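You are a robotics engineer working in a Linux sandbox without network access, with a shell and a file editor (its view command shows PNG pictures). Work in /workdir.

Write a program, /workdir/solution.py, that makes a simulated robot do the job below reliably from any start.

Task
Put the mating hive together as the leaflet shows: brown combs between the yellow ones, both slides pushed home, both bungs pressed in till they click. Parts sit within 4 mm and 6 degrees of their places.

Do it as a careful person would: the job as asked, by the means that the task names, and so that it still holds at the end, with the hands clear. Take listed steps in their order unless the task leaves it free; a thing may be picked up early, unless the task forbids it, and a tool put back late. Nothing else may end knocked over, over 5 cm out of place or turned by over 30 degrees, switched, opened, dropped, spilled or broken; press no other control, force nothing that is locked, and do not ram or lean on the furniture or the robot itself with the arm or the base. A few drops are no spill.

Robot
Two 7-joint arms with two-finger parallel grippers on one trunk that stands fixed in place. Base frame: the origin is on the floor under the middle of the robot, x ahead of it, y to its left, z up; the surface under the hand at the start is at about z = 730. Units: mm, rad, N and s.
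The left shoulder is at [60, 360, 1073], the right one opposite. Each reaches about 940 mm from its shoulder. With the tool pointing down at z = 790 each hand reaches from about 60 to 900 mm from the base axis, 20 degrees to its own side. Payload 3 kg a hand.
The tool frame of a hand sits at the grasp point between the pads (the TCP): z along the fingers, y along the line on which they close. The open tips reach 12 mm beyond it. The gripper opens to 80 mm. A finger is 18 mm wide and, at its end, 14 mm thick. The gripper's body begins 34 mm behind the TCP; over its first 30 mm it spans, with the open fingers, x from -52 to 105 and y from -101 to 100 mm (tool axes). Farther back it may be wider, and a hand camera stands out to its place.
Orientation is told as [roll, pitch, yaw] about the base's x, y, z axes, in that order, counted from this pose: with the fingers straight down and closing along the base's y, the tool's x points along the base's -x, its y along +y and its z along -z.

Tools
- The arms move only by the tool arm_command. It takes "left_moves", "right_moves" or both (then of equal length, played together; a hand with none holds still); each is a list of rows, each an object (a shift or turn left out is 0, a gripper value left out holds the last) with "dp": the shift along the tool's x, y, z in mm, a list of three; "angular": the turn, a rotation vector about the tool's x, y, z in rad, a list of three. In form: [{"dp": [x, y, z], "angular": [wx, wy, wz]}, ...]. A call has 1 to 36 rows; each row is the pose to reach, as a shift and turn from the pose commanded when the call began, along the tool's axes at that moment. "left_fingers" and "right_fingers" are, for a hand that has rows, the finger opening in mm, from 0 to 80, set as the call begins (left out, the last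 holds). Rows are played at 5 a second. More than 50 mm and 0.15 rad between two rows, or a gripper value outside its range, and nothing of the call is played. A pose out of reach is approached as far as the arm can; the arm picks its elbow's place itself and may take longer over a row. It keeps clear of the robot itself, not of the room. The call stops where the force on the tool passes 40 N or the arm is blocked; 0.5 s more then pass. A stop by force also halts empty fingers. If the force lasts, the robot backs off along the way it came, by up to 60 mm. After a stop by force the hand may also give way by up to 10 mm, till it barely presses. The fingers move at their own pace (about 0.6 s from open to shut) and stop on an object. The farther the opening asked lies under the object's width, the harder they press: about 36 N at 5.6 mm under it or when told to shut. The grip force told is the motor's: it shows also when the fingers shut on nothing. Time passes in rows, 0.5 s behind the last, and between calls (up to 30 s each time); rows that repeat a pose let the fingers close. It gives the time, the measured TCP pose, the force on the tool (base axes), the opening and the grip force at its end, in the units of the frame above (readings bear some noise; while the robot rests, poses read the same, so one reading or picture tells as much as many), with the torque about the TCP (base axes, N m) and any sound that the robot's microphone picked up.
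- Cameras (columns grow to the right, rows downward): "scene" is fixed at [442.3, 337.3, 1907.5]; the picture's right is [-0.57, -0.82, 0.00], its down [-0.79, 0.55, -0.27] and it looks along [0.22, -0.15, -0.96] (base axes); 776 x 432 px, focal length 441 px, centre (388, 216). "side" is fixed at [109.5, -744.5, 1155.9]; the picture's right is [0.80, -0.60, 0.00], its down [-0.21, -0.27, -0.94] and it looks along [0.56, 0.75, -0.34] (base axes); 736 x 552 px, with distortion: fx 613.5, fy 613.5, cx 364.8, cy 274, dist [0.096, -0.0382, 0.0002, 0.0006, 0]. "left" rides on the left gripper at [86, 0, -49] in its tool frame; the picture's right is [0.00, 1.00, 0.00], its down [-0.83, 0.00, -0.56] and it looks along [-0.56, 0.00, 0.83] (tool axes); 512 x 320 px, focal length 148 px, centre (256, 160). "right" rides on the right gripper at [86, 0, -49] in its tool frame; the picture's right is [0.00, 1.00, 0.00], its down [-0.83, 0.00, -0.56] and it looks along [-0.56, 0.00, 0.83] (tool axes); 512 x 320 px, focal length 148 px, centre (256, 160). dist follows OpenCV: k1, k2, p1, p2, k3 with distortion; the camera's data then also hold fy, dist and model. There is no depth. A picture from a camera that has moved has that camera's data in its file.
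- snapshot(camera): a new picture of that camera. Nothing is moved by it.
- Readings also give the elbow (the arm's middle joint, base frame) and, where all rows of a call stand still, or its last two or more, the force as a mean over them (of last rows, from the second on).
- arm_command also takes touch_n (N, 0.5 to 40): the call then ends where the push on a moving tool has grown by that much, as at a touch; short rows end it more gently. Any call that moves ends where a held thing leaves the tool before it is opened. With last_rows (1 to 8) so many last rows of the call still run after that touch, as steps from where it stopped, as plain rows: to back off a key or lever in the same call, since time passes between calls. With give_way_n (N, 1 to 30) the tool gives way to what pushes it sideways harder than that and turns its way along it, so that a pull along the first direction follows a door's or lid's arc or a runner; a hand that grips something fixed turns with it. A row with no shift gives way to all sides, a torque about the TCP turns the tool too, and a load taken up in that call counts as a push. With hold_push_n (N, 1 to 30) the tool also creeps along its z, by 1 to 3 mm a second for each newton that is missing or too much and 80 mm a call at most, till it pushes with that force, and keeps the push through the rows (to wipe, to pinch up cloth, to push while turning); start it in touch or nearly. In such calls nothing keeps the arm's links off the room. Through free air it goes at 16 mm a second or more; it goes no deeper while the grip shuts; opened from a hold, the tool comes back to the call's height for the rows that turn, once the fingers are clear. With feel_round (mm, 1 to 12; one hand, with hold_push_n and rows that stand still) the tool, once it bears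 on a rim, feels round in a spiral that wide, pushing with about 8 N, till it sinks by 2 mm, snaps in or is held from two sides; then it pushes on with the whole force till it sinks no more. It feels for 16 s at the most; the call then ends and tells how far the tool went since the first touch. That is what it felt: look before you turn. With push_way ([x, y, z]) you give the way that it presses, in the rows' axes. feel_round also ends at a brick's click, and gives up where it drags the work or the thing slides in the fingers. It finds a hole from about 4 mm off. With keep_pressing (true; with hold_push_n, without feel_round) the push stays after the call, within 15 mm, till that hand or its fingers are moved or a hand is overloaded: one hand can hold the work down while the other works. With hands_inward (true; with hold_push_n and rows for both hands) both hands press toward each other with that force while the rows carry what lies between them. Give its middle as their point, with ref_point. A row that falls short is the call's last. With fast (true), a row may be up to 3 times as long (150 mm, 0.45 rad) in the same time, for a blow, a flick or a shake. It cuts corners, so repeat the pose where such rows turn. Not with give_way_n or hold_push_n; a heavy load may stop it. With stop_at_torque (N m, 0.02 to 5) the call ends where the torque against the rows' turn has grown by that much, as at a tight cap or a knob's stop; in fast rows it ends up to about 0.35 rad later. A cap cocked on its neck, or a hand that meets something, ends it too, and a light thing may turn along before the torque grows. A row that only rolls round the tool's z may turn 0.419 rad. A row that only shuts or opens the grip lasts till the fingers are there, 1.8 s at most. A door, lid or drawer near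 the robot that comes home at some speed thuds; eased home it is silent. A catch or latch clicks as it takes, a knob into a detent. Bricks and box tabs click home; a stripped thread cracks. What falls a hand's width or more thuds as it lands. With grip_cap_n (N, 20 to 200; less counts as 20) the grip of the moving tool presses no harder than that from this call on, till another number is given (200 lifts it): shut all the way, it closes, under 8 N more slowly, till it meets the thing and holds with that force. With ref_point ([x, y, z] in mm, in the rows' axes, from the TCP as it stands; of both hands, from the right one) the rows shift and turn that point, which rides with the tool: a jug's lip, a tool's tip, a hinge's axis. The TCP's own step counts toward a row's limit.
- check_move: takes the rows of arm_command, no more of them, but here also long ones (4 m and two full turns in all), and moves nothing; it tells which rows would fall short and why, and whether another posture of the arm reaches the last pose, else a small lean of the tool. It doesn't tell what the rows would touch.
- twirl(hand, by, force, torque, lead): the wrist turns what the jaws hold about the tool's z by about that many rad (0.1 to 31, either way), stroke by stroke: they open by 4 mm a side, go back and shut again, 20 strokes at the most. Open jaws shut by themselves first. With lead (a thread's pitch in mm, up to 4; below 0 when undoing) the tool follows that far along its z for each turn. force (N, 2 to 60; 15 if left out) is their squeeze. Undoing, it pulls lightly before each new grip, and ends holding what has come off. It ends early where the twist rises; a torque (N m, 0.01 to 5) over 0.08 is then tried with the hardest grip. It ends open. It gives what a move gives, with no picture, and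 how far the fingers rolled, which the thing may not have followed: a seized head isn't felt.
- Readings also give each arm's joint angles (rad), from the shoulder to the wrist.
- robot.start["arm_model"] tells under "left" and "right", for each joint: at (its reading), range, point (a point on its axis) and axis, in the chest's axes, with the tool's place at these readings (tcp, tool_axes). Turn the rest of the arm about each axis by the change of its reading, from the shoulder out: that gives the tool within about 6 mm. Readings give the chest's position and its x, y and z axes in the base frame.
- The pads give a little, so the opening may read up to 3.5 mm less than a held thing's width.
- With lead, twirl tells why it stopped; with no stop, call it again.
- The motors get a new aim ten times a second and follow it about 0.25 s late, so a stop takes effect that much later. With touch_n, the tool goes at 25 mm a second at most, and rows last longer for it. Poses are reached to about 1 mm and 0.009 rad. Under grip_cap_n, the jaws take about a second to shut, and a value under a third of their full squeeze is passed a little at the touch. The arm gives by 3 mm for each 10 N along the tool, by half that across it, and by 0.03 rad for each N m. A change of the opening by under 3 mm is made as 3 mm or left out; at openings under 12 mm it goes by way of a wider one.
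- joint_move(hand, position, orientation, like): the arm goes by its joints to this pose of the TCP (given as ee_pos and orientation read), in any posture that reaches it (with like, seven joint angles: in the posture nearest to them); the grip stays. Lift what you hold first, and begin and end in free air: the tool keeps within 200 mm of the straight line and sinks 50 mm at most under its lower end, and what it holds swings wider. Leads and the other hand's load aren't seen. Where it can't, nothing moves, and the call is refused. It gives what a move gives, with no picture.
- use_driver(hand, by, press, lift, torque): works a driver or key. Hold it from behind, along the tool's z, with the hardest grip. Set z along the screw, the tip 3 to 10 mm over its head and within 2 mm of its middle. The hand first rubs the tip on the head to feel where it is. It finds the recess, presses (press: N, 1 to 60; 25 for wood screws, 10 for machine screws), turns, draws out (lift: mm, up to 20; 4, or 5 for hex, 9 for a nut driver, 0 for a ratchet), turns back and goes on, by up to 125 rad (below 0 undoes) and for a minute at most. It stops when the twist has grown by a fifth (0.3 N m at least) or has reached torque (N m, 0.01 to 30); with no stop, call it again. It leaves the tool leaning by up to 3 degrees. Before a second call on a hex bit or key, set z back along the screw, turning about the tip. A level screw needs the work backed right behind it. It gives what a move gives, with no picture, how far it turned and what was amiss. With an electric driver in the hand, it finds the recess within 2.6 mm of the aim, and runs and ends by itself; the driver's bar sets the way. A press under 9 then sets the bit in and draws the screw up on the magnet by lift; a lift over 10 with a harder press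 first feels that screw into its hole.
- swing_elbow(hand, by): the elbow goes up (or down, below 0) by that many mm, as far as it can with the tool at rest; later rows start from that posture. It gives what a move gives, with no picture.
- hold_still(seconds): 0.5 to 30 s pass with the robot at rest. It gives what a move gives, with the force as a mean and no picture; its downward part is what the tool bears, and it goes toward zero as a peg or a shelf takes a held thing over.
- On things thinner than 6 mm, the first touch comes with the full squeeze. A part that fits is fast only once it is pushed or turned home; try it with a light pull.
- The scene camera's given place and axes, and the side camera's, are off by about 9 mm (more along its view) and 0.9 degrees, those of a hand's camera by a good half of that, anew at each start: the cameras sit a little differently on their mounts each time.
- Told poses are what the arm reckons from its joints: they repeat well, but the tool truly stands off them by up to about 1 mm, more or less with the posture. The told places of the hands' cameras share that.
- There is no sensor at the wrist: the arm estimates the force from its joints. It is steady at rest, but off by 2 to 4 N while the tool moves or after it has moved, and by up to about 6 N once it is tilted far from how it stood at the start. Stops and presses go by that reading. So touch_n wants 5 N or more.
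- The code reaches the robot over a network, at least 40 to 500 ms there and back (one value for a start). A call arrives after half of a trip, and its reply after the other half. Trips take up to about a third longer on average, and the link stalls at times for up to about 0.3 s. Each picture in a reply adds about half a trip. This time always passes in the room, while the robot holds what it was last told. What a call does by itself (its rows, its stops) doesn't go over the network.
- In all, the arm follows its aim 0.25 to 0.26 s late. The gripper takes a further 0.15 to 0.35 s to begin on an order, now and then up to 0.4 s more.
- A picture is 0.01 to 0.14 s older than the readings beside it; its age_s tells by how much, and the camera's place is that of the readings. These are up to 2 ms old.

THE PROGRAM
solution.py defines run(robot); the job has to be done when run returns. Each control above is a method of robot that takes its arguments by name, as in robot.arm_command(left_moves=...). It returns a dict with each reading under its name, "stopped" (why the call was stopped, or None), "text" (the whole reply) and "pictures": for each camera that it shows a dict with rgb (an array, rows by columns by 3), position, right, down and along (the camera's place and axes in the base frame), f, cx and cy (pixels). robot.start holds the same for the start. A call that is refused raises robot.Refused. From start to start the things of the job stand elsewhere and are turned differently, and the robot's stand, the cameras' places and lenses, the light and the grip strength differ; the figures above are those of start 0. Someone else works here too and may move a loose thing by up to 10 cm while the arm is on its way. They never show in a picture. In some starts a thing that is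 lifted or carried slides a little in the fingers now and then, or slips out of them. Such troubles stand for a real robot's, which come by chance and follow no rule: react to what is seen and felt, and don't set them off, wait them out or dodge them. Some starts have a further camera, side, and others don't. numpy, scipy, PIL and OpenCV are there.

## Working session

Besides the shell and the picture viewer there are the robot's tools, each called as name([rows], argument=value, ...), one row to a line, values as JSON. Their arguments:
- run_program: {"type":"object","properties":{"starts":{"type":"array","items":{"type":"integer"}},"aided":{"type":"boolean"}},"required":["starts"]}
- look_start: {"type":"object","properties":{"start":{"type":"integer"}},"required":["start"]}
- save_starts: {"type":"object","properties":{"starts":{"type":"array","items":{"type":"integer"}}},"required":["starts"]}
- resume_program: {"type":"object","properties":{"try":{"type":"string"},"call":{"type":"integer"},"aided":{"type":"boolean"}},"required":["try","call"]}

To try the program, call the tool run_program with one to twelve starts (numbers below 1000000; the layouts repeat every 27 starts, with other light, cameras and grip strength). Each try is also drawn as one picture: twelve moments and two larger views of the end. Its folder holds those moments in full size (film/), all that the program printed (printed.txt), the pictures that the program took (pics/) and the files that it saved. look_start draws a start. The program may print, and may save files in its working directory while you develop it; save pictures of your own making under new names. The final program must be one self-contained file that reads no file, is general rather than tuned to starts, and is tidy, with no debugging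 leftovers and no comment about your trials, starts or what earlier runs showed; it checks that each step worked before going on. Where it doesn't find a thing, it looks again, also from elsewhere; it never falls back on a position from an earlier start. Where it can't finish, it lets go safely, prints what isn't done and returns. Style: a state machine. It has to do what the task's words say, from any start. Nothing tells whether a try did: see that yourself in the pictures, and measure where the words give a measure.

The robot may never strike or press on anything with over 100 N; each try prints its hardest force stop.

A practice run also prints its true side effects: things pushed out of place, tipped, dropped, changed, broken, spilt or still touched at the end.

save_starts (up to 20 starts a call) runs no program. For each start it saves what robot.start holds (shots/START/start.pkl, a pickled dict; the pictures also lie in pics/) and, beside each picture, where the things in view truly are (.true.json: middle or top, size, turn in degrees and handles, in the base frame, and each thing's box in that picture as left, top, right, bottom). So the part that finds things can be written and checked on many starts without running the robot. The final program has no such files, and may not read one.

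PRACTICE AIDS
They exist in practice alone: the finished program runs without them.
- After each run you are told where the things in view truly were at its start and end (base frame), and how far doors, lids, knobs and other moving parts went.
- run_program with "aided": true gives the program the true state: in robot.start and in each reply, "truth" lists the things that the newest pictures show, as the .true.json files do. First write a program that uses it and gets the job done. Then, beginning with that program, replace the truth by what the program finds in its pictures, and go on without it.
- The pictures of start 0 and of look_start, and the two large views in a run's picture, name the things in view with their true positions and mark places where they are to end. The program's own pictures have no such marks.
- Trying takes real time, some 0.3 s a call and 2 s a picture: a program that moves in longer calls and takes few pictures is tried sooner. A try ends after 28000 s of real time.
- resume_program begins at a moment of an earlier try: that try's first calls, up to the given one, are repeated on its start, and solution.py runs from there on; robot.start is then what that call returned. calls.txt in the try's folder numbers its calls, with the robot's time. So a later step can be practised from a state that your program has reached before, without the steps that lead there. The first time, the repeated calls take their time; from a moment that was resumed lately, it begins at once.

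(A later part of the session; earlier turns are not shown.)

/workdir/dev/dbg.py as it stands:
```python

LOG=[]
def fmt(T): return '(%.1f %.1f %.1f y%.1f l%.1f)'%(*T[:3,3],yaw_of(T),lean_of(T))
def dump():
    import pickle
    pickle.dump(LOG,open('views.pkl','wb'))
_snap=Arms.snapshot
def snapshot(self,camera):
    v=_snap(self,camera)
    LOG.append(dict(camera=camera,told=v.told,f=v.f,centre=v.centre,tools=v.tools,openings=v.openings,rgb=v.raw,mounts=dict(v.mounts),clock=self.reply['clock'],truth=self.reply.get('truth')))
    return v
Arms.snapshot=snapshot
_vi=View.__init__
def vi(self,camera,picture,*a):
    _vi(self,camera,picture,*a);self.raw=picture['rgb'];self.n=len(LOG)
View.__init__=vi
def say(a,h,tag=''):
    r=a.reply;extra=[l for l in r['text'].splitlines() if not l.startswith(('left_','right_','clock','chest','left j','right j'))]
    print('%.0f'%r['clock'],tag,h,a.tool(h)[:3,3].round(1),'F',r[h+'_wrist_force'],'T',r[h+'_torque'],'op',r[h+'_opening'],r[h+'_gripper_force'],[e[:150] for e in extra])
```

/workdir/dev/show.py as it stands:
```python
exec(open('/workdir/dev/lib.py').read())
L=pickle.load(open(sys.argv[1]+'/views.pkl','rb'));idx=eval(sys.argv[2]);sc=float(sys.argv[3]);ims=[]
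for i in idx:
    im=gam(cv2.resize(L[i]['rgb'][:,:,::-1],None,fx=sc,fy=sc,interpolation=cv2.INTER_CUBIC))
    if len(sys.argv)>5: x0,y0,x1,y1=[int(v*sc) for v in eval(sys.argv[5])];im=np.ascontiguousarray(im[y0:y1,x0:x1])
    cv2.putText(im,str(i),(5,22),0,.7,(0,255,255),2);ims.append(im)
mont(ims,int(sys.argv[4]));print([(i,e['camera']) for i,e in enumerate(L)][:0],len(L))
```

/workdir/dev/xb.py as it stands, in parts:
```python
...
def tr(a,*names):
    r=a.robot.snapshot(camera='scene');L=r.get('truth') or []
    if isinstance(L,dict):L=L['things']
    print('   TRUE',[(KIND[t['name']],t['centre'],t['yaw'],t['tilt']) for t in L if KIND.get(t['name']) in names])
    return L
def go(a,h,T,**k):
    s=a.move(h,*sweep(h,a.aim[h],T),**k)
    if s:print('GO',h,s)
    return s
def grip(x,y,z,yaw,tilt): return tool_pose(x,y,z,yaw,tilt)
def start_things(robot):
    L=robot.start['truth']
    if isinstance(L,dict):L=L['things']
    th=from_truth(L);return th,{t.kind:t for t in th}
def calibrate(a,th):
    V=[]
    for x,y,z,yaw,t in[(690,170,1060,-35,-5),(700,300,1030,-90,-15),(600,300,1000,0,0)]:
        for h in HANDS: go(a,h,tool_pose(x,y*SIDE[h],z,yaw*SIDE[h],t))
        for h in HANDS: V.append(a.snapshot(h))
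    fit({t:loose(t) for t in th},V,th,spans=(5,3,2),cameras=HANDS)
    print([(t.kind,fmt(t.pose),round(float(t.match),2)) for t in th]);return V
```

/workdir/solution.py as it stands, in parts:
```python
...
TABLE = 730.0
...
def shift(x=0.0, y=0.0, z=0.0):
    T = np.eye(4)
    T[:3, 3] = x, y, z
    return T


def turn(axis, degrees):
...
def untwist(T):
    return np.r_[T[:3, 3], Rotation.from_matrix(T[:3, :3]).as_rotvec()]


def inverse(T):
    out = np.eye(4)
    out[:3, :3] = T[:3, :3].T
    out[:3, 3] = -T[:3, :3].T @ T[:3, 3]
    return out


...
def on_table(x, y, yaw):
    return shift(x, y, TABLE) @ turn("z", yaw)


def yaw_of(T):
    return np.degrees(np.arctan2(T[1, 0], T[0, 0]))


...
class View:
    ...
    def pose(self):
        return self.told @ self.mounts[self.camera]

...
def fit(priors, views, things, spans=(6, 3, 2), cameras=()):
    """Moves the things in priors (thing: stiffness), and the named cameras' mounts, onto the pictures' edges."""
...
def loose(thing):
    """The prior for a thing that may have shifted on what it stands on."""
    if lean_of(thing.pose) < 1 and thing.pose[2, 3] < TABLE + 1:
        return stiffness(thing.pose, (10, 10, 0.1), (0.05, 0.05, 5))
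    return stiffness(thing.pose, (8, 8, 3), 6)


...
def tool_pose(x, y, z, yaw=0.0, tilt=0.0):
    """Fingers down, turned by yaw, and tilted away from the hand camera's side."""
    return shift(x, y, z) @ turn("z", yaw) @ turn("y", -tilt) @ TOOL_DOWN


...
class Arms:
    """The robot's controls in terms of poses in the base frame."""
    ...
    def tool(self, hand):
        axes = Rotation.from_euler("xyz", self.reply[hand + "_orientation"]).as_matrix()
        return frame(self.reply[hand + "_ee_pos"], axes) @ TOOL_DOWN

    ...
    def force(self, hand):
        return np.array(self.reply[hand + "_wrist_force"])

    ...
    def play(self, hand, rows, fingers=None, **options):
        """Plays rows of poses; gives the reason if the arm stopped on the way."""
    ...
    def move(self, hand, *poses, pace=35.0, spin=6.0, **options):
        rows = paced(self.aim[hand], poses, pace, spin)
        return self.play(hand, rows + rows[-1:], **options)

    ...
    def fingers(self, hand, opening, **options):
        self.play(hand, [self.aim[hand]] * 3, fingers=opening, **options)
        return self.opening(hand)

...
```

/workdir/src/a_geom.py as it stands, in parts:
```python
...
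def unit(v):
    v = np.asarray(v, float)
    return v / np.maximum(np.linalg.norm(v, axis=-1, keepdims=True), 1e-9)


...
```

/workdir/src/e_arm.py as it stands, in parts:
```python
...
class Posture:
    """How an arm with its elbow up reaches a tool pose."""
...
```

View /workdir/v/a.png

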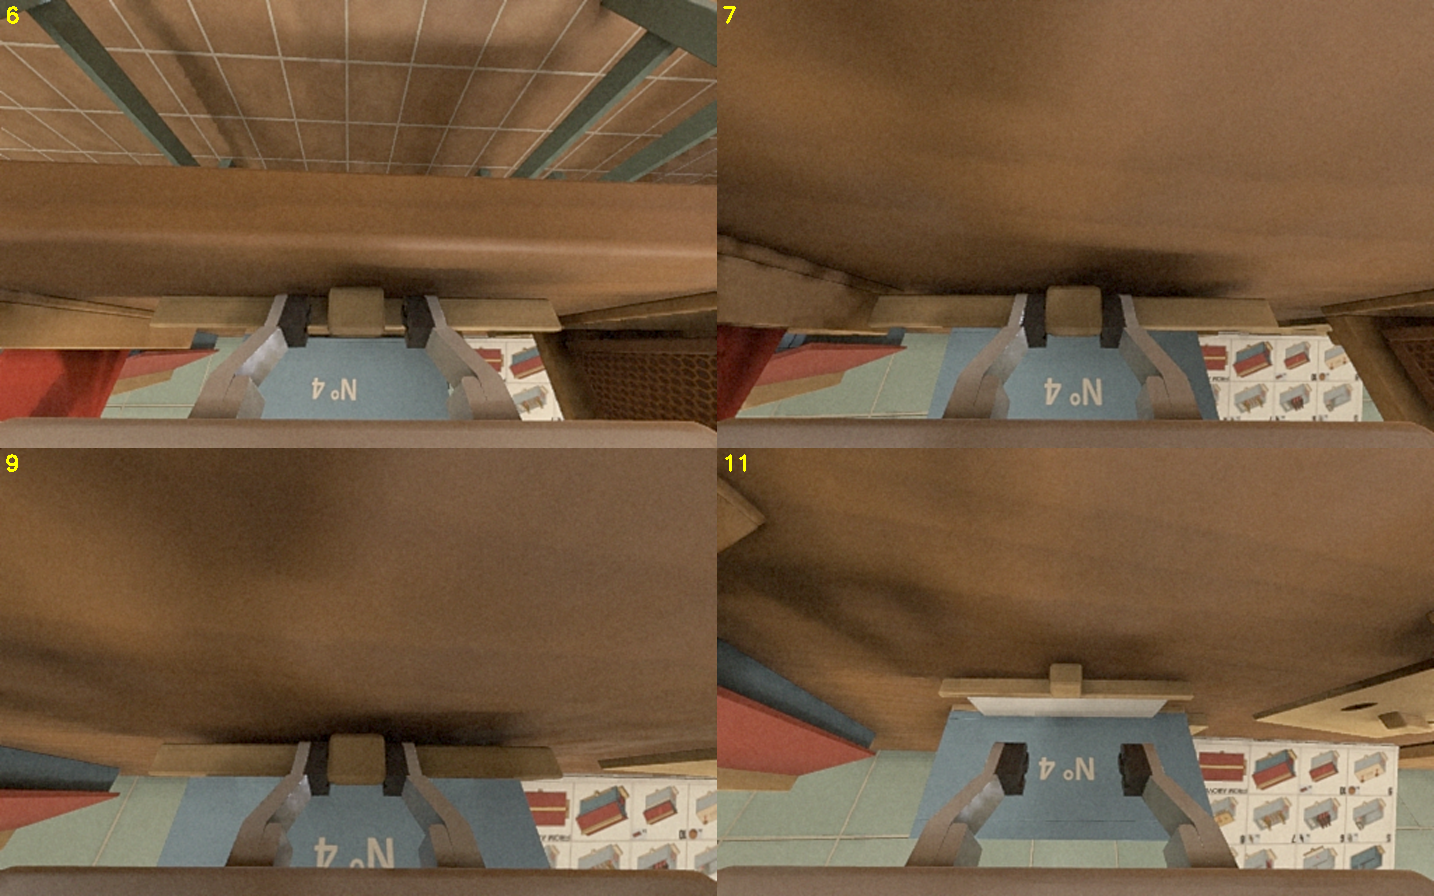

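```bash
cd /workdir
cat > dev/x2.py <<'EOF'
def run(robot):
    import sys;sys.stdout=open('log.txt','w',buffering=1)
    a=Arms(robot);th,K=start_things(robot);V=calibrate(a,th)
    B,F=K['body'],K['floor'];B.pose[2,3]=TABLE
    go(a,'right',tool_pose(550,-400,1050))
    h='left';G=grip(0,-62,98,0,0);B2=on_table(795,20,-90)
    go(a,h,shift(z=80)@B.pose@G,fingers=40);a.move(h,B.pose@G,pace=20);say(a,h,'at');a.fingers(h,0);say(a,h,'shut');tr(a,'body');a.snapshot(h)
    a.move(h,shift(z=30)@B.pose@G,pace=10);a.reply=robot.hold_still(seconds=1);say(a,h,'lifted');tr(a,'body');a.snapshot(h);a.snapshot('right')
    a.move(h,shift(z=30)@B2@turn('z',40)@G,shift(z=30)@B2@G,pace=20,spin=4);tr(a,'body');a.move(h,B2@G,pace=10,touch_n=8);say(a,h,'down');tr(a,'body')
    a.fingers(h,40);a.move(h,shift(z=80)@a.aim[h]);tr(a,'body');B.pose=B2
    h='right';G=grip(0,-21,16.5,90,25)
    go(a,'left',B.pose@grip(0,40,220,60,25),fingers=0)
    fit({B:loose(B)},[a.snapshot('left')],th);print(fmt(B.pose));B.pose[2,3]=TABLE
    go(a,h,shift(z=120)@F.pose@G,fingers=45);a.move(h,F.pose@G,pace=20)
    a.fingers(h,0);say(a,h,'shut');G=inverse(on_table(*F.pose[:2,3],yaw_of(F.pose)))@a.tool(h)
    a.move(h,shift(z=10)@F.pose@G,pace=10)
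    S=B.pose@shift(0,-69,8.7)
    a.move(h,S@shift(0,-133,0)@G,pace=10);say(a,h,'before');print(untwist(inverse(S)@a.tool(h)@inverse(G)).round(3))
    P=B.pose@grip(0,65.5,125,60,25)@shift(-9,0,-12.6)
    a.move('left',shift(z=8)@P);say(a,'left','over');a.snapshot('left')
    down=(-P[2,:3]).tolist()
    a.play('left',[a.aim['left']]*10,hold_push_n=25,push_way=down,keep_pressing=True);say(a,'left','press');print(P[:3,3]);tr(a,'body')
    for y in(-120,-100,-70,-40,-20,-12,-8,-4,-2,0,2,4,6):
        a.move(h,S@shift(0,y,0)@G,pace=10,touch_n=25);say(a,h,str(y));print('  left',a.force('left'),a.tool('left')[:3,3]);tr(a,'floor','body')
    a.snapshot(h);a.snapshot('left')
    a.fingers(h,45);a.move(h,shift(-40,0,60)@a.aim[h]);a.move('left',shift(z=60)@a.aim['left']);tr(a,'floor','body');a.snapshot(h);dump()
EOF
./mk dev/x2.py
```

```text
(no output)
```

run_program(starts=[0], aided=true)

```text
start 0: the program ran to its end; ended at 112 s after 74 calls; force stops 0; side effects: none; picture: runs/008_start0/film.png
truly, at the start (base frame, mm): hive body middle [847.0, 42.0, 792.0], turned -81.0 degrees; floor slide middle [630.0, 35.0, 740.0], turned -88.0 degrees; entrance slide middle [623.0, -138.0, 772.0], turned -76.0 degrees; queen grid middle [639.0, -200.0, 788.0], turned -76.0 degrees; syrup feeder middle [630.0, -287.0, 779.0], turned -91.0 degrees; foundation frame middle [607.0, 262.0, 794.0], turned -87.0 degrees; comb frame middle [601.0, 382.0, 794.0], turned -87.0 degrees; comb frame middle [605.0, 302.0, 794.0], turned -87.0 degrees; comb frame middle [609.0, 222.0, 794.0], turned -87.0 degrees; foundation frame middle [603.0, 342.0, 794.0], turned -87.0 degrees; crown board middle [795.0, 406.0, 743.0], turned -99.0 degrees; hive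 roof middle [893.0, -335.0, 775.0], turned -13.0 degrees; cork bung middle [594.0, -383.0, 741.0], turned -19.0 degrees; cork bung middle [652.0, -360.0, 741.0], turned -16.0 degrees; slotted block middle [632.0, -174.0, 743.0], turned -76.0 degrees; frame rack middle [605.0, 302.0, 783.0], turned -87.0 degrees
truly, at the end (base frame, mm): hive body middle [797.0, 36.0, 792.0], turned -89.0 degrees; floor slide middle [741.0, 18.0, 748.0], turned -90.0 degrees; entrance slide middle [623.0, -138.0, 772.0], turned -76.0 degrees; queen grid middle [639.0, -200.0, 788.0], turned -76.0 degrees; syrup feeder middle [630.0, -287.0, 779.0], turned -91.0 degrees; foundation frame middle [607.0, 262.0, 794.0], turned -87.0 degrees; comb frame middle [601.0, 382.0, 794.0], turned -87.0 degrees; comb frame middle [605.0, 302.0, 794.0], turned -87.0 degrees; comb frame middle [609.0, 222.0, 794.0], turned -87.0 degrees; foundation frame middle [603.0, 342.0, 794.0], turned -87.0 degrees; crown board middle [795.0, 406.0, 743.0], turned -99.0 degrees; hive roof middle [893.0, -335.0, 775.0], turned -13.0 degrees; cork bung middle [594.0, -383.0, 741.0], turned -19.0 degrees; cork bung middle [652.0, -360.0, 741.0], turned -16.0 degrees; slotted block middle [632.0, -174.0, 743.0], turned -76.0 degrees; frame rack middle [605.0, 302.0, 783.0], turned -87.0 degrees
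```

```bash
cd /workdir && tail -n +2 runs/008_start0/log.txt | cut -c1-300
```

```text
34 at left [787.5  15.6 827.3] F [0.9, -0.1, 1.2] T [0.07, 0.22, 0.04] op 40.0 0.0 []
36 shut left [787.8  15.6 827.6] F [0.8, 0.6, 1.5] T [0.01, 0.17, 0.06] op 14.1 36.1 []
   TRUE [('body', [847.0, 42.0, 792.0], -81.0, 0)]
41 lifted left [786.6  15.9 857.7] F [1.3, 0.3, -7.9] T [-0.21, 0.56, -0.08] op 14.1 36.2 []
   TRUE [('body', [845.0, 42.0, 822.0], -81.0, 0)]
   TRUE [('body', [794.0, 37.0, 821.0], -90.0, 0)]
51 down left [732.3  20.1 827.4] F [1.1, -0.1, -5.7] T [0.02, 0.6, 0.02] op 14.1 36.3 []
   TRUE [('body', [794.0, 36.0, 793.0], -90.0, 0)]
   TRUE [('body', [796.0, 36.0, 792.0], -90.0, 0)]
(795.4 19.5 729.7 y-89.6 l0.1)
69 shut right [561.1  33.2 746.7] F [-0.7, -1.3, -1.0] T [0.21, 0.0, 0.34] op 24.0 36.1 []
72 before right [572.4  17.8 754.8] F [1.6, -1.3, -1.5] T [0.17, 0.29, 0.12] op 24.0 35.7 []
[ 2.62000e-01 -1.33138e+02 -6.04000e-01  3.00000e-03 -5.00000e-03
  4.00000e-03]
74 over left [863.1  19.  877.6] F [0.8, 0.4, 1.6] T [-0.04, 0.14, 0.02] op 0.0 28.4 []
78 press left [865.   19.  869.6] F [-3.7, 2.6, 25.1] T [-0.12, 0.19, -0.02] op 0.0 28.3 []
[863.43936898  18.3860897  870.19881904]
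   TRUE [('body', [796.0, 36.0, 793.0], -90.0, 1)]
80 -120 right [585.2  17.5 755.4] F [0.1, -1.2, -0.3] T [0.2, 0.07, 0.2] op 24.0 35.8 []
  left [-4.   2.6 25.3] [864.9  19.  869.6]
   TRUE [('body', [797.0, 36.0, 792.0], -89.0, 0), ('floor', [654.0, 17.0, 749.0], -90.0, 0)]
82 -100 right [604.9  18.3 755.3] F [0.5, 0.4, -1.6] T [0.08, 0.11, 0.17] op 24.0 36.2 []
  left [-4.   2.5 25.4] [864.9  19.  869.6]
   TRUE [('body', [797.0, 36.0, 792.0], -89.0, 0), ('floor', [674.0, 18.0, 749.0], -90.0, 0)]
85 -70 right [635.3  17.7 756.2] F [0.0, -1.1, -2.7] T [0.13, 0.02, 0.15] op 24.0 35.5 []
  left [-3.7  2.5 25.3] [865.   19.  869.6]
   TRUE [('body', [797.0, 36.0, 792.0], -89.0, 0), ('floor', [704.0, 18.0, 749.0], -90.0, 0)]
88 -40 right [664.6  18.2 755.4] F [0.6, -0.5, -1.0] T [0.14, 0.17, 0.15] op 24.0 36.1 []
  left [-4.1  2.6 25.4] [864.9  19.  869.6]
   TRUE [('body', [797.0, 36.0, 792.0], -89.0, 0), ('floor', [734.0, 18.0, 749.0], -90.0, 0)]
90 -20 right [670.6  17.9 755.8] F [-0.3, 1.1, -0.5] T [-0.05, 0.05, 0.06] op 24.0 36.4 ['right hand out of reach, approached as far as the arm can: row 3 (row 3: the arm would meet the other arm; short by 8.0 mm and 0.0 rad)']
  left [-4.   2.5 25.2] [864.9  19.  869.6]
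   TRUE [('body', [797.0, 36.0, 792.0], -89.0, 0), ('floor', [740.0, 18.0, 749.0], -90.0, 0)]
92 -12 right [670.5  18.  755.9] F [-0.3, 1.0, -0.5] T [-0.02, 0.06, 0.06] op 24.0 36.1 ['right hand out of reach, approached as far as the arm can: row 2 (row 2: the arm would meet the other arm; short by 7.0 mm and 0.0 rad)']
  left [-4.   2.5 25.3] [864.9  19.  869.6]
   TRUE [('body', [797.0, 36.0, 792.0], -89.0, 0), ('floor', [740.0, 18.0, 749.0], -90.0, 0)]
94 -8 right [670.4  18.  755.8] F [-0.3, 1.1, -0.5] T [-0.03, 0.06, 0.07] op 24.0 35.8 ['right hand out of reach, approached as far as the arm can: row 2 (row 2: the arm would meet the other arm; short by 9.0 mm and 0.0 rad)']
  left [-4.   2.4 25.2] [864.9  19.  869.6]
   TRUE [('body', [797.0, 36.0, 792.0], -89.0, 0), ('floor', [740.0, 18.0, 749.0], -90.0, 0)]
96 -4 right [670.5  18.  755.8] F [-0.3, 1.1, -0.5] T [-0.04, 0.06, 0.08] op 24.0 36.1 ['right hand out of reach, approached as far as the arm can: row 2 (row 2: the arm would meet the other arm; short by 8.0 mm and 0.0 rad)']
  left [-3.9  2.5 25.2] [864.9  19.  869.6]
   TRUE [('body', [797.0, 36.0, 792.0], -89.0, 0), ('floor', [740.0, 18.0, 749.0], -90.0, 0)]
97 -2 right [670.4  18.  755.8] F [-0.3, 1.1, -0.6] T [-0.04, 0.06, 0.07] op 24.0 36.0 ['right hand out of reach, approached as far as the arm can: row 2 (row 2: the arm would meet the other arm; short by 8.0 mm and 0.0 rad)']
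  left [-3.9  2.6 25.2] [864.9  19.  869.6]
   TRUE [('body', [797.0, 36.0, 792.0], -89.0, 0), ('floor', [740.0, 18.0, 749.0], -90.0, 0)]
99 0 right [670.5  18.  755.8] F [-0.2, 1.1, -0.5] T [-0.04, 0.08, 0.06] op 24.0 36.2 ['right hand out of reach, approached as far as the arm can: row 2 (row 2: the arm would meet the other arm; short by 9.0 mm and 0.0 rad)']
  left [-3.9  2.5 25.2] [864.9  19.  869.6]
   TRUE [('body', [797.0, 36.0, 792.0], -89.0, 0), ('floor', [740.0, 18.0, 749.0], -90.0, 0)]
101 2 right [670.4  18.  755.8] F [-0.2, 1.1, -0.5] T [-0.03, 0.07, 0.05] op 24.0 35.9 ['right hand out of reach, approached as far as the arm can: row 1 (row 1: the arm would meet the other arm; short by 3.0 mm and 0.0 rad)']
  left [-3.9  2.4 25.1] [864.9  19.  869.6]
   TRUE [('body', [797.0, 36.0, 792.0], -89.0, 0), ('floor', [740.0, 18.0, 749.0], -90.0, 0)]
102 4 right [670.5  18.  755.9] F [-0.3, 1.0, -0.6] T [-0.02, 0.06, 0.07] op 24.0 35.8 ['right hand out of reach, approached as far as the arm can: row 1 (row 1: the arm would meet the other arm; short by 3.0 mm and 0.0 rad)']
  left [-3.9  2.4 25.2] [864.9  19.  869.6]
   TRUE [('body', [797.0, 36.0, 792.0], -89.0, 0), ('floor', [740.0, 18.0, 749.0], -90.0, 0)]
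104 6 right [670.4  18.  755.8] F [-0.2, 1.1, -0.5] T [-0.04, 0.07, 0.05] op 24.0 36.5 ['right hand out of reach, approached as far as the arm can: row 2 (row 2: the arm would meet the other arm; short by 8.0 mm and 0.0 rad)']
  left [-4.   2.4 25.2] [864.9  19.  869.6]
   TRUE [('body', [797.0, 36.0, 792.0], -89.0, 0), ('floor', [740.0, 18.0, 749.0], -90.0, 0)]
   TRUE [('body', [797.0, 36.0, 792.0], -89.0, 0), ('floor', [741.0, 18.0, 748.0], -90.0, 0)]
```

```bash
cd /workdir && ls runs/008_start0 runs/008_start0/film; python3 -c "
import cv2,glob
fs=sorted(glob.glob('runs/008_start0/film/*'));im=cv2.imread(fs[-3]);print(im.shape,fs[-3]);cv2.imwrite('v/a.png',im)"; tail -5 runs/008_start0/calls.txt | cut -c1-200
```

```text
runs/008_start0:
calls.txt
film
film.png
log.txt
pics
printed.txt
solution.py
views.pkl

runs/008_start0/film:
00_0s.png
01_19s.png
02_37s.png
03_48s.png
04_56s.png
05_78s.png
06_83s.png
07_91s.png
08_96s.png
09_99s.png
10_104s.png
11_112s.png
(400, 640, 3) runs/008_start0/film/09_99s.png
70 107.2 s arm_command
71 109.2 s arm_command
72 111.1 s arm_command
73 111.4 s snapshot
74 111.9 s snapshot
```

View /workdir/v/a.png

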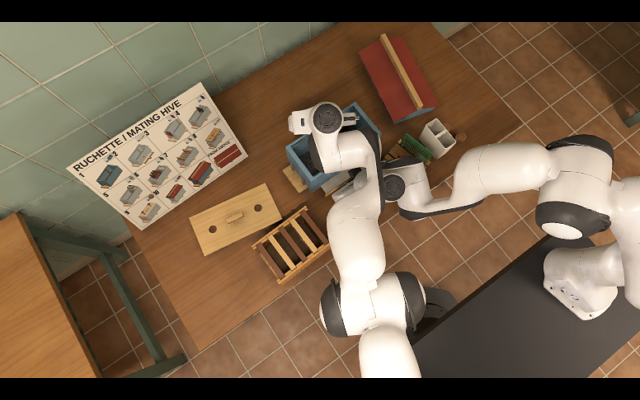

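```bash
cd /workdir && grep -n " 7[0-9]\.[0-9] s" runs/008_start0/calls.txt; cat > dev/x3.py <<'EOF'
def check(a,h,poses):
    steps=[untwist(inverse(a.aim[h])@p) for p in poses]
    r=a.robot.check_move(**{h+'_moves':[{"dp":s[:3].tolist(),"angular":s[3:].tolist()} for s in steps]})
    return r
def run(robot):
    import sys;sys.stdout=open('log.txt','w',buffering=1)
    a=Arms(robot);B=on_table(795.4,19.5,-89.6);R0=a.aim['right']
    path=[shift(x=10*k)@R0 for k in range(1,25)]
    first=True
    for x,yaw,t in[(0,60,25),(0,30,25),(0,30,35),(0,45,35),(0,15,40),(0,60,40),(0,75,45),(-30,45,30),(-30,15,30),(-60,45,25),(-60,15,25),(-129,90,20)]:
        P=B@grip(x,65.5 if x>-100 else 0,125+5,yaw,t)@shift(-9,0,-12.6);p=Posture('left',P)
        if not p.feasible: print(x,yaw,t,'infeasible',p.stretch,p.bend,p.roll);continue
        s=a.move('left',shift(z=15)@a.aim['left'],shift(z=15)@P,P);r=check(a,'right',path)
        if first: print(r);first=False
        print(x,yaw,t,s,round(p.stretch),np.degrees(a.reply['left_joint angles']).round(),r['text'][:230].replace('\n',' '))
EOF
./mk dev/x3.py
```

```text
36:36 70.3 s arm_command
37:37 72.2 s arm_command
38:38 74.2 s arm_command
39:39 74.5 s snapshot
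40:40 77.6 s arm_command
41:41 77.9 s snapshot
42:42 79.8 s arm_command
```

resume_program(try="runs/008_start0", call=38)

```text
start 0: the program ran to its end; ended at 93 s after 14 calls; force stops 0; side effects: hive floor is still touched; picture: runs/009_start0/film.png
truly, at the start (base frame, mm): hive body middle [847.0, 42.0, 792.0], turned -81.0 degrees; floor slide middle [630.0, 35.0, 740.0], turned -88.0 degrees; entrance slide middle [623.0, -138.0, 772.0], turned -76.0 degrees; queen grid middle [639.0, -200.0, 788.0], turned -76.0 degrees; syrup feeder middle [630.0, -287.0, 779.0], turned -91.0 degrees; foundation frame middle [607.0, 262.0, 794.0], turned -87.0 degrees; comb frame middle [601.0, 382.0, 794.0], turned -87.0 degrees; comb frame middle [605.0, 302.0, 794.0], turned -87.0 degrees; comb frame middle [609.0, 222.0, 794.0], turned -87.0 degrees; foundation frame middle [603.0, 342.0, 794.0], turned -87.0 degrees; crown board middle [795.0, 406.0, 743.0], turned -99.0 degrees; hive roof middle [893.0, -335.0, 775.0], turned -13.0 degrees; cork bung middle [594.0, -383.0, 741.0], turned -19.0 degrees; cork bung middle [652.0, -360.0, 741.0], turned -16.0 degrees; slotted block middle [632.0, -174.0, 743.0], turned -76.0 degrees; frame rack middle [605.0, 302.0, 783.0], turned -87.0 degrees
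truly, at the end (base frame, mm): hive body middle [796.0, 36.0, 792.0], turned -90.0 degrees; floor slide middle [642.0, 18.0, 749.0], turned -90.0 degrees; entrance slide middle [623.0, -138.0, 772.0], turned -76.0 degrees; queen grid middle [639.0, -200.0, 788.0], turned -76.0 degrees; syrup feeder middle [630.0, -287.0, 779.0], turned -91.0 degrees; foundation frame middle [607.0, 262.0, 794.0], turned -87.0 degrees; comb frame middle [601.0, 382.0, 794.0], turned -87.0 degrees; comb frame middle [605.0, 302.0, 794.0], turned -87.0 degrees; comb frame middle [609.0, 222.0, 794.0], turned -87.0 degrees; foundation frame middle [603.0, 342.0, 794.0], turned -87.0 degrees; crown board middle [795.0, 406.0, 743.0], turned -99.0 degrees; hive roof middle [893.0, -335.0, 775.0], turned -13.0 degrees; cork bung middle [594.0, -383.0, 741.0], turned -19.0 degrees; cork bung middle [652.0, -360.0, 741.0], turned -16.0 degrees; slotted block middle [632.0, -174.0, 743.0], turned -76.0 degrees; frame rack middle [605.0, 302.0, 783.0], turned -87.0 degrees
```

```bash
cd /workdir && cat $(ls -d runs/* | tail -1)/log.txt | cut -c1-700
```

```text
{'stopped': None, 'text': 'right hand would fall short: row 13, 14, 15, 16, 17, 18, 19, 20, 21, 22, 23, 24 (row 13: the arm would meet the other arm; short by 7.0 mm and 0.0 rad; no clear posture reaches the last pose from here)', 'right hand would fall short': 'row 13, 14, 15, 16, 17, 18, 19, 20, 21, 22, 23, 24 (row 13: the arm would meet the other arm; short by 7.0 mm and 0.0 rad; no clear posture reaches the last pose from here)', 'pictures': {}}
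0 60 25 None 708 [19. 68.  7. 47. -4. 40. -7.] right hand would fall short: row 13, 14, 15, 16, 17, 18, 19, 20, 21, 22, 23, 24 (row 13: the arm would meet the other arm; short by 7.0 mm and 0.0 rad; no clear posture reaches the last pose from here)
0 30 25 infeasible 721.6342896879241 56.56146145990495 18.623192972266768
0 30 35 None 704 [  7.  69.  27.  52.   0.  36. -48.] right hand would fall short: row 18, 19, 20, 21, 22, 23, 24 (row 18: the arm would meet the other arm; short by 6.0 mm and 0.0 rad; no clear posture reaches the last pose from here)
0 45 35 None 692 [ 11.  65.  19.  60.   0.  26. -31.] right hand would fall short: row 13, 14, 15, 16, 17, 18, 19, 20, 21, 22, 23, 24 (row 13: the arm would meet the other arm; short by 5.0 mm and 0.0 rad; no clear posture reaches the last pose from here)
0 15 40 infeasible 715.2905387356747 52.216370337856056 42.75427028308288
0 60 40 None 677 [ 18.  62.   7.  67.   1.  12. -11.] right hand would fall short: row 8, 9, 10, 11, 12, 13, 14, 15, 16, 17, 18, 19, 20, 21, 22, 23, 24 (row 8: the arm would meet the other arm; short by 8.0 mm and 0.0 rad; no clear posture reaches the last pose from here)
0 75 45 infeasible 669.4162467920451 7.492670241850241 56.34639566994586
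-30 45 30 None 691 [ 10.  63.  17.  59.  -0.  32. -30.] right hand would fall short: row 16, 17, 18, 19, 20, 21, 22, 23, 24 (row 16: the arm would meet the other arm; short by 10.0 mm and 0.0 rad; no clear posture reaches the last pose from here)
-30 15 30 infeasible 718.6679294753067 59.28529637047083 29.453242412956172
-60 45 25 None 693 [  9.  62.  15.  59.  -1.  38. -30.] right hand would fall short: row 22, 23, 24 (row 22: the arm would meet the other arm; short by 13.0 mm and 0.0 rad; no clear posture reaches the last pose from here)
-60 15 25 infeasible 717.9004053884858 61.410204475284424 24.37991343229397
-129 90 20 None 619 [23. 45. -8. 89. -2. 28. 21.] right hand would fall short: row 24 (row 24: the arm would meet the other arm; short by 7.0 mm and 0.0 rad; no clear posture reaches the last pose from here)
```

```bash
cd /workdir && cat > dev/x3.py <<'EOF'
def run(robot):
    import sys;sys.stdout=open('log.txt','w',buffering=1)
    a=Arms(robot);B=on_table(795.4,19.5,-89.6);R0=shift(z=.5)@a.aim['right'];h='right'
    P=B@grip(0,65.5,125,30,35)@shift(-9,0,-12.6)
    P=shift(0,0,0)@P
    a.move('left',shift(z=25)@a.aim['left'],shift(z=25)@P,shift(z=12)@P)
    a.play('left',[a.aim['left']]*12,hold_push_n=25,push_way=(-P[2,:3]).tolist(),keep_pressing=True);say(a,'left','press');print(P[:3,3]);tr(a,'body');a.snapshot('left')
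    for y in(-120,-40,-20,-14,-10,-7,-5,-3,-1,1,3,5,8,11):
        a.move(h,shift(133+y,(133+y)*.007)@R0,pace=10,touch_n=25);say(a,h,str(y));print('  left',a.force('left'),a.tool('left')[:3,3]);tr(a,'floor','body')
    a.snapshot(h);a.snapshot('left')
    a.fingers(h,45);a.move(h,shift(-40,0,60)@a.aim[h]);a.move('left',shift(z=60)@a.aim['left']);tr(a,'floor','body');a.snapshot(h);dump()
EOF
./mk dev/x3.py
```

```text
(no output)
```

resume_program(try="runs/008_start0", call=38, aided=true)

```text
start 0: the program ran to its end; ended at 120 s after 39 calls; force stops 2, the hardest at 40 N; side effects: hive floor is still touched; picture: runs/010_start0/film.png
truly, at the start (base frame, mm): hive body middle [847.0, 42.0, 792.0], turned -81.0 degrees; floor slide middle [630.0, 35.0, 740.0], turned -88.0 degrees; entrance slide middle [623.0, -138.0, 772.0], turned -76.0 degrees; queen grid middle [639.0, -200.0, 788.0], turned -76.0 degrees; syrup feeder middle [630.0, -287.0, 779.0], turned -91.0 degrees; foundation frame middle [607.0, 262.0, 794.0], turned -87.0 degrees; comb frame middle [601.0, 382.0, 794.0], turned -87.0 degrees; comb frame middle [605.0, 302.0, 794.0], turned -87.0 degrees; comb frame middle [609.0, 222.0, 794.0], turned -87.0 degrees; foundation frame middle [603.0, 342.0, 794.0], turned -87.0 degrees; crown board middle [795.0, 406.0, 743.0], turned -99.0 degrees; hive roof middle [893.0, -335.0, 775.0], turned -13.0 degrees; cork bung middle [594.0, -383.0, 741.0], turned -19.0 degrees; cork bung middle [652.0, -360.0, 741.0], turned -16.0 degrees; slotted block middle [632.0, -174.0, 743.0], turned -76.0 degrees; frame rack middle [605.0, 302.0, 783.0], turned -87.0 degrees
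truly, at the end (base frame, mm): hive body middle [899.0, 76.0, 792.0], turned -68.0 degrees; floor slide middle [785.0, 22.0, 745.0], turned -79.0 degrees; entrance slide middle [623.0, -138.0, 772.0], turned -76.0 degrees; queen grid middle [639.0, -200.0, 788.0], turned -76.0 degrees; syrup feeder middle [630.0, -287.0, 779.0], turned -91.0 degrees; foundation frame middle [607.0, 262.0, 794.0], turned -87.0 degrees; comb frame middle [601.0, 382.0, 794.0], turned -87.0 degrees; comb frame middle [605.0, 302.0, 794.0], turned -87.0 degrees; comb frame middle [609.0, 222.0, 794.0], turned -87.0 degrees; foundation frame middle [603.0, 342.0, 794.0], turned -87.0 degrees; crown board middle [795.0, 406.0, 743.0], turned -99.0 degrees; hive roof middle [893.0, -335.0, 775.0], turned -13.0 degrees; cork bung middle [594.0, -383.0, 741.0], turned -19.0 degrees; cork bung middle [652.0, -360.0, 741.0], turned -16.0 degrees; slotted block middle [632.0, -174.0, 743.0], turned -76.0 degrees; frame rack middle [605.0, 302.0, 783.0], turned -87.0 degrees
```

```bash
cd /workdir && cat $(ls -d runs/* | tail -1)/log.txt | cut -c1-330
```

```text
80 press left [863.7  20.8 870.1] F [-3.9, 3.4, 25.9] T [0.04, 0.36, 0.16] op 0.0 27.7 []
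[860.9719332   19.83194474 870.48350369]
   TRUE [('body', [797.0, 36.0, 794.0], -90.0, 2)]
83 -120 right [582.6  18.3 755. ] F [-6.3, -1.5, -2.6] T [0.05, 0.12, 0.14] op 24.0 35.8 []
  left [ 1.   0.4 23.3] [864.2  20.5 870. ]
   TRUE [('body', [800.0, 36.0, 792.0], -90.0, 0), ('floor', [652.0, 18.0, 748.0], -90.0, 0)]
86 -40 right [599.5  19.1 754.5] F [-3.1, -1.3, -0.7] T [0.21, 0.19, 0.17] op 24.0 36.1 ["stopped in row 5 (right hand): the force on the tool changed by as much as was asked; the commanded pose now lies on the row's line, as far along as t"]
  left [ 8.7  2.5 24.3] [868.4  23.  869.1]
   TRUE [('body', [816.0, 38.0, 792.0], -89.0, 0), ('floor', [668.0, 19.0, 747.0], -89.0, 1)]
88 -20 right [601.3  18.9 754.3] F [-0.6, -1.3, -1.5] T [0.31, -0.03, 0.19] op 24.0 36.1 ["stopped in row 3 (right hand): the force on the tool changed by as much as was asked; the commanded pose now lies on the row's line, as far along as t"]
  left [ 3.1 -1.2  0.5] [861.1  19.2 847.7]
   TRUE [('body', [824.0, 40.0, 792.0], -90.0, 0), ('floor', [670.0, 18.0, 748.0], -90.0, 1)]
92 -14 right [653.3  19.9 753.7] F [-7.0, -3.0, 0.4] T [0.32, 0.09, 0.84] op 24.0 35.9 ["stopped in row 9 (right hand): the force on the tool changed by as much as was asked; the commanded pose now lies on the row's line, as far along as t"]
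  left [13.4  2.  12.7] [864.7  22.9 848. ]
   TRUE [('body', [862.0, 49.0, 800.0], -85.0, 7), ('floor', [721.0, 24.0, 747.0], -86.0, 1)]
95 -10 right [668.3  22.3 752.6] F [-4.9, -1.6, -0.8] T [0.26, -0.17, 0.21] op 24.0 35.8 ['stops so far: 1, the hardest at 40 N', 'stopped in row 5 (right hand): the force on the tool passed its limit at 40 N (the readings are from after the stop); the commanded pose is now the me']
  left [ 5.4 -0.1  1.3] [870.3  25.9 854.3]
   TRUE [('body', [876.0, 52.0, 801.0], -85.0, 7), ('floor', [736.0, 27.0, 746.0], -85.0, 1)]
98 -7 right [694.9  18.8 754.1] F [-12.9, -3.2, -3.1] T [0.32, -0.28, 0.83] op 24.0 35.7 ['stops so far: 1, the hardest at 40 N']
  left [13.8  1.2  9.1] [872.   27.4 860.3]
   TRUE [('body', [889.0, 48.0, 809.0], -86.0, 16), ('floor', [764.0, 21.0, 748.0], -88.0, 1)]
100 -5 right [696.2  18.8 753.4] F [-15.7, -3.9, -3.7] T [0.31, -0.06, 0.97] op 24.0 36.1 ['stops so far: 1, the hardest at 40 N']
  left [13.2  1.5  9.4] [872.1  27.7 860.5]
   TRUE [('body', [890.0, 49.0, 809.0], -86.0, 16), ('floor', [765.0, 21.0, 748.0], -87.0, 1)]
102 -3 right [698.9  18.7 752. ] F [-12.0, -2.6, -4.3] T [0.35, -0.02, 1.21] op 24.2 36.0 ['stops so far: 1, the hardest at 40 N']
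  left [12.2  1.9 10. ] [871.8  28.5 860. ]
   TRUE [('body', [892.0, 51.0, 809.0], -85.0, 16), ('floor', [768.0, 22.0, 747.0], -87.0, 2)]
103 -1 right [699.2  18.6 751.9] F [-15.6, -4.0, -3.8] T [0.36, -0.08, 1.18] op 24.2 36.3 ['stops so far: 1, the hardest at 40 N']
  left [12.5  2.   9.9] [871.9  28.6 860. ]
   TRUE [('body', [892.0, 51.0, 809.0], -85.0, 16), ('floor', [768.0, 22.0, 747.0], -87.0, 2)]
105 1 right [701.2  18.3 751.1] F [-15.5, -4.6, -5.0] T [0.48, -0.07, 1.18] op 24.2 36.2 ['stops so far: 1, the hardest at 40 N']
  left [13.6  1.4  9.9] [872.7  28.5 860.2]
   TRUE [('body', [894.0, 52.0, 809.0], -85.0, 16), ('floor', [770.0, 22.0, 747.0], -86.0, 2)]
107 3 right [703.   18.3 750.5] F [-16.8, -5.5, -5.0] T [0.54, -0.06, 1.21] op 24.2 35.7 ['stops so far: 1, the hardest at 40 N']
  left [15.3  1.8 10.2] [873.1  28.8 860.4]
   TRUE [('body', [895.0, 53.0, 809.0], -85.0, 16), ('floor', [772.0, 22.0, 746.0], -86.0, 2)]
108 5 right [704.2  18.1 750.4] F [-16.2, -4.4, -5.6] T [0.45, 0.02, 1.18] op 24.2 36.4 ['stops so far: 1, the hardest at 40 N']
  left [15.5  1.9 10.6] [873.2  28.7 860.5]
   TRUE [('body', [896.0, 53.0, 809.0], -84.0, 16), ('floor', [773.0, 22.0, 746.0], -86.0, 2)]
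110 8 right [707.4  18.2 749.6] F [-19.1, -3.8, -7.6] T [0.42, -0.19, 1.29] op 24.4 36.4 ['stops so far: 1, the hardest at 40 N']
  left [17.1  2.7 10. ] [874.   29.4 861. ]
   TRUE [('body', [899.0, 55.0, 810.0], -84.0, 17), ('floor', [776.0, 23.0, 746.0], -85.0, 3)]
112 11 right [709.8  18.5 748.8] F [-19.8, -5.3, -9.0] T [0.54, -0.23, 1.35] op 24.4 36.3 ['stops so far: 1, the hardest at 40 N']
  left [17.6  3.2  9.5] [874.1  30.  860.9]
   TRUE [('body', [900.0, 57.0, 810.0], -84.0, 17), ('floor', [778.0, 24.0, 745.0], -85.0, 3)]
   TRUE [('body', [899.0, 76.0, 792.0], -68.0, 0), ('floor', [785.0, 22.0, 745.0], -79.0, 3)]
```

```bash
cd /workdir && sed -n 46,51p runs/008_start0/calls.txt; cat > dev/x3.py <<'EOF'
def run(robot):
    import sys;sys.stdout=open('log.txt','w',buffering=1)
    a=Arms(robot);B=on_table(796.4,19.5,-89.6);h='right';R0=a.aim[h];say(a,h)
    a.move('left',shift(z=60)@a.aim['left'],shift(y=200,z=100)@a.aim['left']);tr(a,'floor','body')
    for y in(-20,-14,-10,-7,-4,-2,0,2,5,9):
        a.move(h,shift(40+y,(40+y)*.007)@R0,pace=2,touch_n=25);say(a,h,str(y));tr(a,'floor','body')
    P=B@shift(0,9,0)@grip(0,62,125,30,35)@shift(-9,0,-12.6)
    a.move('left',shift(z=25)@P,shift(z=10)@P)
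    a.play('left',[a.aim['left']]*12,hold_push_n=25,push_way=(P[:3,:3].T@unit([-.25,0,-1])).tolist(),keep_pressing=True);say(a,'left','press');print(P[:3,3]);tr(a,'body');a.snapshot('left')
    for y in range(11,24,2):
        a.move(h,shift(40+y,(40+y)*.007)@R0,pace=1,touch_n=25);say(a,h,str(y));print('  left',a.force('left'),a.tool('left')[:3,3]);tr(a,'floor','body')
    a.snapshot(h);a.snapshot('left')
    a.fingers(h,45);a.move(h,shift(-40,0,60)@a.aim[h]);a.move('left',shift(z=60)@a.aim['left']);tr(a,'floor','body');a.snapshot(h);dump()
EOF
./mk dev/x3.py
```

```text
46 85.4 s arm_command
47 85.7 s snapshot
48 88.3 s arm_command
49 88.7 s snapshot
50 90.3 s arm_command
51 90.6 s snapshot
```

resume_program(try="runs/008_start0", call=48, aided=true)

```text
start 0: the program ran to its end; ended at 152 s after 47 calls; force stops 0; side effects: none; picture: runs/011_start0/film.png
truly, at the start (base frame, mm): hive body middle [847.0, 42.0, 792.0], turned -81.0 degrees; floor slide middle [630.0, 35.0, 740.0], turned -88.0 degrees; entrance slide middle [623.0, -138.0, 772.0], turned -76.0 degrees; queen grid middle [639.0, -200.0, 788.0], turned -76.0 degrees; syrup feeder middle [630.0, -287.0, 779.0], turned -91.0 degrees; foundation frame middle [607.0, 262.0, 794.0], turned -87.0 degrees; comb frame middle [601.0, 382.0, 794.0], turned -87.0 degrees; comb frame middle [605.0, 302.0, 794.0], turned -87.0 degrees; comb frame middle [609.0, 222.0, 794.0], turned -87.0 degrees; foundation frame middle [603.0, 342.0, 794.0], turned -87.0 degrees; crown board middle [795.0, 406.0, 743.0], turned -99.0 degrees; hive roof middle [893.0, -335.0, 775.0], turned -13.0 degrees; cork bung middle [594.0, -383.0, 741.0], turned -19.0 degrees; cork bung middle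 [652.0, -360.0, 741.0], turned -16.0 degrees; slotted block middle [632.0, -174.0, 743.0], turned -76.0 degrees; frame rack middle [605.0, 302.0, 783.0], turned -87.0 degrees
truly, at the end (base frame, mm): hive body middle [809.0, 38.0, 792.0], turned -91.0 degrees; floor slide middle [783.0, 22.0, 748.0], turned -91.0 degrees; entrance slide middle [623.0, -138.0, 772.0], turned -76.0 degrees; queen grid middle [639.0, -200.0, 788.0], turned -76.0 degrees; syrup feeder middle [630.0, -287.0, 779.0], turned -91.0 degrees; foundation frame middle [607.0, 262.0, 794.0], turned -87.0 degrees; comb frame middle [601.0, 382.0, 794.0], turned -87.0 degrees; comb frame middle [605.0, 302.0, 794.0], turned -87.0 degrees; comb frame middle [609.0, 222.0, 794.0], turned -87.0 degrees; foundation frame middle [603.0, 342.0, 794.0], turned -87.0 degrees; crown board middle [795.0, 406.0, 743.0], turned -99.0 degrees; hive roof middle [893.0, -335.0, 775.0], turned -13.0 degrees; cork bung middle [594.0, -383.0, 741.0], turned -19.0 degrees; cork bung middle [652.0, -360.0, 741.0], turned -16.0 degrees; slotted block middle [632.0, -174.0, 743.0], turned -76.0 degrees; frame rack middle [605.0, 302.0, 783.0], turned -87.0 degrees
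```

```bash
cd /workdir && cat $(ls -d runs/* | tail -1)/log.txt | cut -c1-230
```

```text
88  right [664.7  18.2 755.4] F [0.6, -0.5, -1.0] T [0.14, 0.17, 0.15] op 24.0 35.9 []
   TRUE [('body', [797.0, 36.0, 792.0], -89.0, 0), ('floor', [734.0, 18.0, 748.0], -90.0, 0)]
96 -20 right [685.1  18.5 754.6] F [-0.7, -1.0, 0.1] T [0.32, -0.06, 0.09] op 24.0 36.2 []
   TRUE [('body', [797.0, 36.0, 792.0], -89.0, 0), ('floor', [754.0, 18.0, 748.0], -90.0, 0)]
98 -14 right [691.3  18.7 754.9] F [-0.6, -0.8, -2.3] T [0.17, -0.15, 0.09] op 24.0 36.4 []
   TRUE [('body', [797.0, 36.0, 792.0], -89.0, 0), ('floor', [760.0, 18.0, 748.0], -90.0, 0)]
101 -10 right [695.6  18.5 754.8] F [-1.2, 0.4, -2.6] T [0.08, -0.14, -0.03] op 24.0 35.8 []
   TRUE [('body', [797.0, 36.0, 792.0], -89.0, 0), ('floor', [765.0, 18.0, 748.0], -90.0, 0)]
103 -7 right [698.6  18.3 754.9] F [0.0, -1.1, -1.9] T [0.23, 0.0, 0.1] op 24.0 35.7 []
   TRUE [('body', [797.0, 36.0, 792.0], -89.0, 0), ('floor', [768.0, 18.0, 748.0], -90.0, 0)]
106 -4 right [700.6  19.1 754.7] F [-1.1, -1.4, -2.1] T [0.21, -0.08, 0.1] op 24.0 36.2 []
   TRUE [('body', [797.0, 36.0, 792.0], -89.0, 0), ('floor', [770.0, 19.0, 748.0], -90.0, 0)]
108 -2 right [703.   18.7 755.7] F [-3.1, 0.8, -0.8] T [0.02, -0.18, 0.04] op 24.0 36.3 []
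   TRUE [('body', [799.0, 36.0, 792.0], -89.0, 0), ('floor', [772.0, 19.0, 749.0], -90.0, 0)]
110 0 right [705.3  18.7 755.6] F [-1.8, 0.5, -1.2] T [0.06, -0.05, 0.04] op 24.0 36.0 []
   TRUE [('body', [801.0, 36.0, 792.0], -90.0, 0), ('floor', [774.0, 18.0, 749.0], -90.0, 0)]
112 2 right [706.5  18.6 755.5] F [-3.5, -1.5, 0.2] T [0.18, -0.15, 0.07] op 24.0 35.8 []
   TRUE [('body', [803.0, 36.0, 792.0], -90.0, 0), ('floor', [776.0, 18.0, 749.0], -90.0, 0)]
114 5 right [710.1  18.8 755.5] F [-1.7, -2.1, -0.1] T [0.24, -0.02, 0.08] op 24.0 35.4 []
   TRUE [('body', [806.0, 36.0, 792.0], -90.0, 0), ('floor', [779.0, 19.0, 749.0], -90.0, 0)]
117 9 right [713.9  18.6 755.3] F [-2.6, 0.3, -1.4] T [0.02, -0.17, 0.01] op 24.0 35.8 []
   TRUE [('body', [810.0, 36.0, 792.0], -90.0, 0), ('floor', [783.0, 18.0, 749.0], -90.0, 0)]
124 press left [864.1  20.  869.4] F [1.7, -1.4, 25.9] T [0.11, 0.13, -0.06] op 0.0 28.3 []
[867.47179917  19.87034167 870.48350369]
   TRUE [('body', [811.0, 36.0, 792.0], -90.0, 0)]
127 11 right [714.6  18.7 754.9] F [-5.9, -1.2, -2.7] T [0.17, -0.35, 0.04] op 24.0 36.3 []
  left [ 2.2 -1.5 25.8] [864.1  20.  869.4]
   TRUE [('body', [811.0, 36.0, 792.0], -90.0, 0), ('floor', [784.0, 18.0, 749.0], -90.0, 0)]
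129 13 right [715.3  18.8 755.2] F [-12.6, -3.3, -2.2] T [0.21, -0.83, 0.0] op 24.0 35.9 []
  left [ 3.5 -1.9 25.4] [864.2  20.  869.4]
   TRUE [('body', [811.0, 36.0, 792.0], -90.0, 0), ('floor', [785.0, 18.0, 749.0], -90.0, 1)]
132 15 right [715.6  18.9 755.2] F [-15.0, -3.1, -1.9] T [0.14, -0.9, -0.02] op 24.0 35.6 []
  left [ 4.2 -1.9 25.1] [864.4  20.1 869.4]
   TRUE [('body', [811.0, 36.0, 793.0], -90.0, 0), ('floor', [785.0, 19.0, 749.0], -90.0, 1)]
134 17 right [716.6  19.4 754.7] F [-16.4, -3.2, -1.0] T [0.01, -1.0, -0.14] op 24.0 36.5 []
  left [10.4 -3.  23.4] [865.1  20.2 869.2]
   TRUE [('body', [812.0, 37.0, 792.0], -90.0, 0), ('floor', [786.0, 19.0, 749.0], -90.0, 1)]
137 19 right [717.4  20.2 754.5] F [-20.8, -5.3, -1.0] T [0.35, -1.41, -0.04] op 24.0 35.7 []
  left [12.4 -3.4 23. ] [865.9  21.  869.4]
   TRUE [('body', [812.0, 37.0, 792.0], -90.0, 0), ('floor', [787.0, 20.0, 749.0], -90.0, 1)]
140 21 right [719.4  21.  754.5] F [-23.2, -2.7, -1.4] T [0.29, -1.55, -0.18] op 24.0 36.2 []
  left [15.7 -3.6 21.8] [866.9  21.8 869.2]
   TRUE [('body', [814.0, 38.0, 792.0], -90.0, 0), ('floor', [788.0, 21.0, 749.0], -90.0, 1)]
143 23 right [720.1  20.8 754.5] F [-24.9, -6.5, 0.9] T [0.24, -1.64, -0.06] op 24.0 35.5 []
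  left [16.2 -3.5 21.7] [867.1  21.9 869.2]
   TRUE [('body', [814.0, 38.0, 792.0], -90.0, 0), ('floor', [789.0, 21.0, 749.0], -90.0, 1)]
   TRUE [('body', [809.0, 38.0, 792.0], -91.0, 0), ('floor', [783.0, 22.0, 748.0], -91.0, 0)]
```

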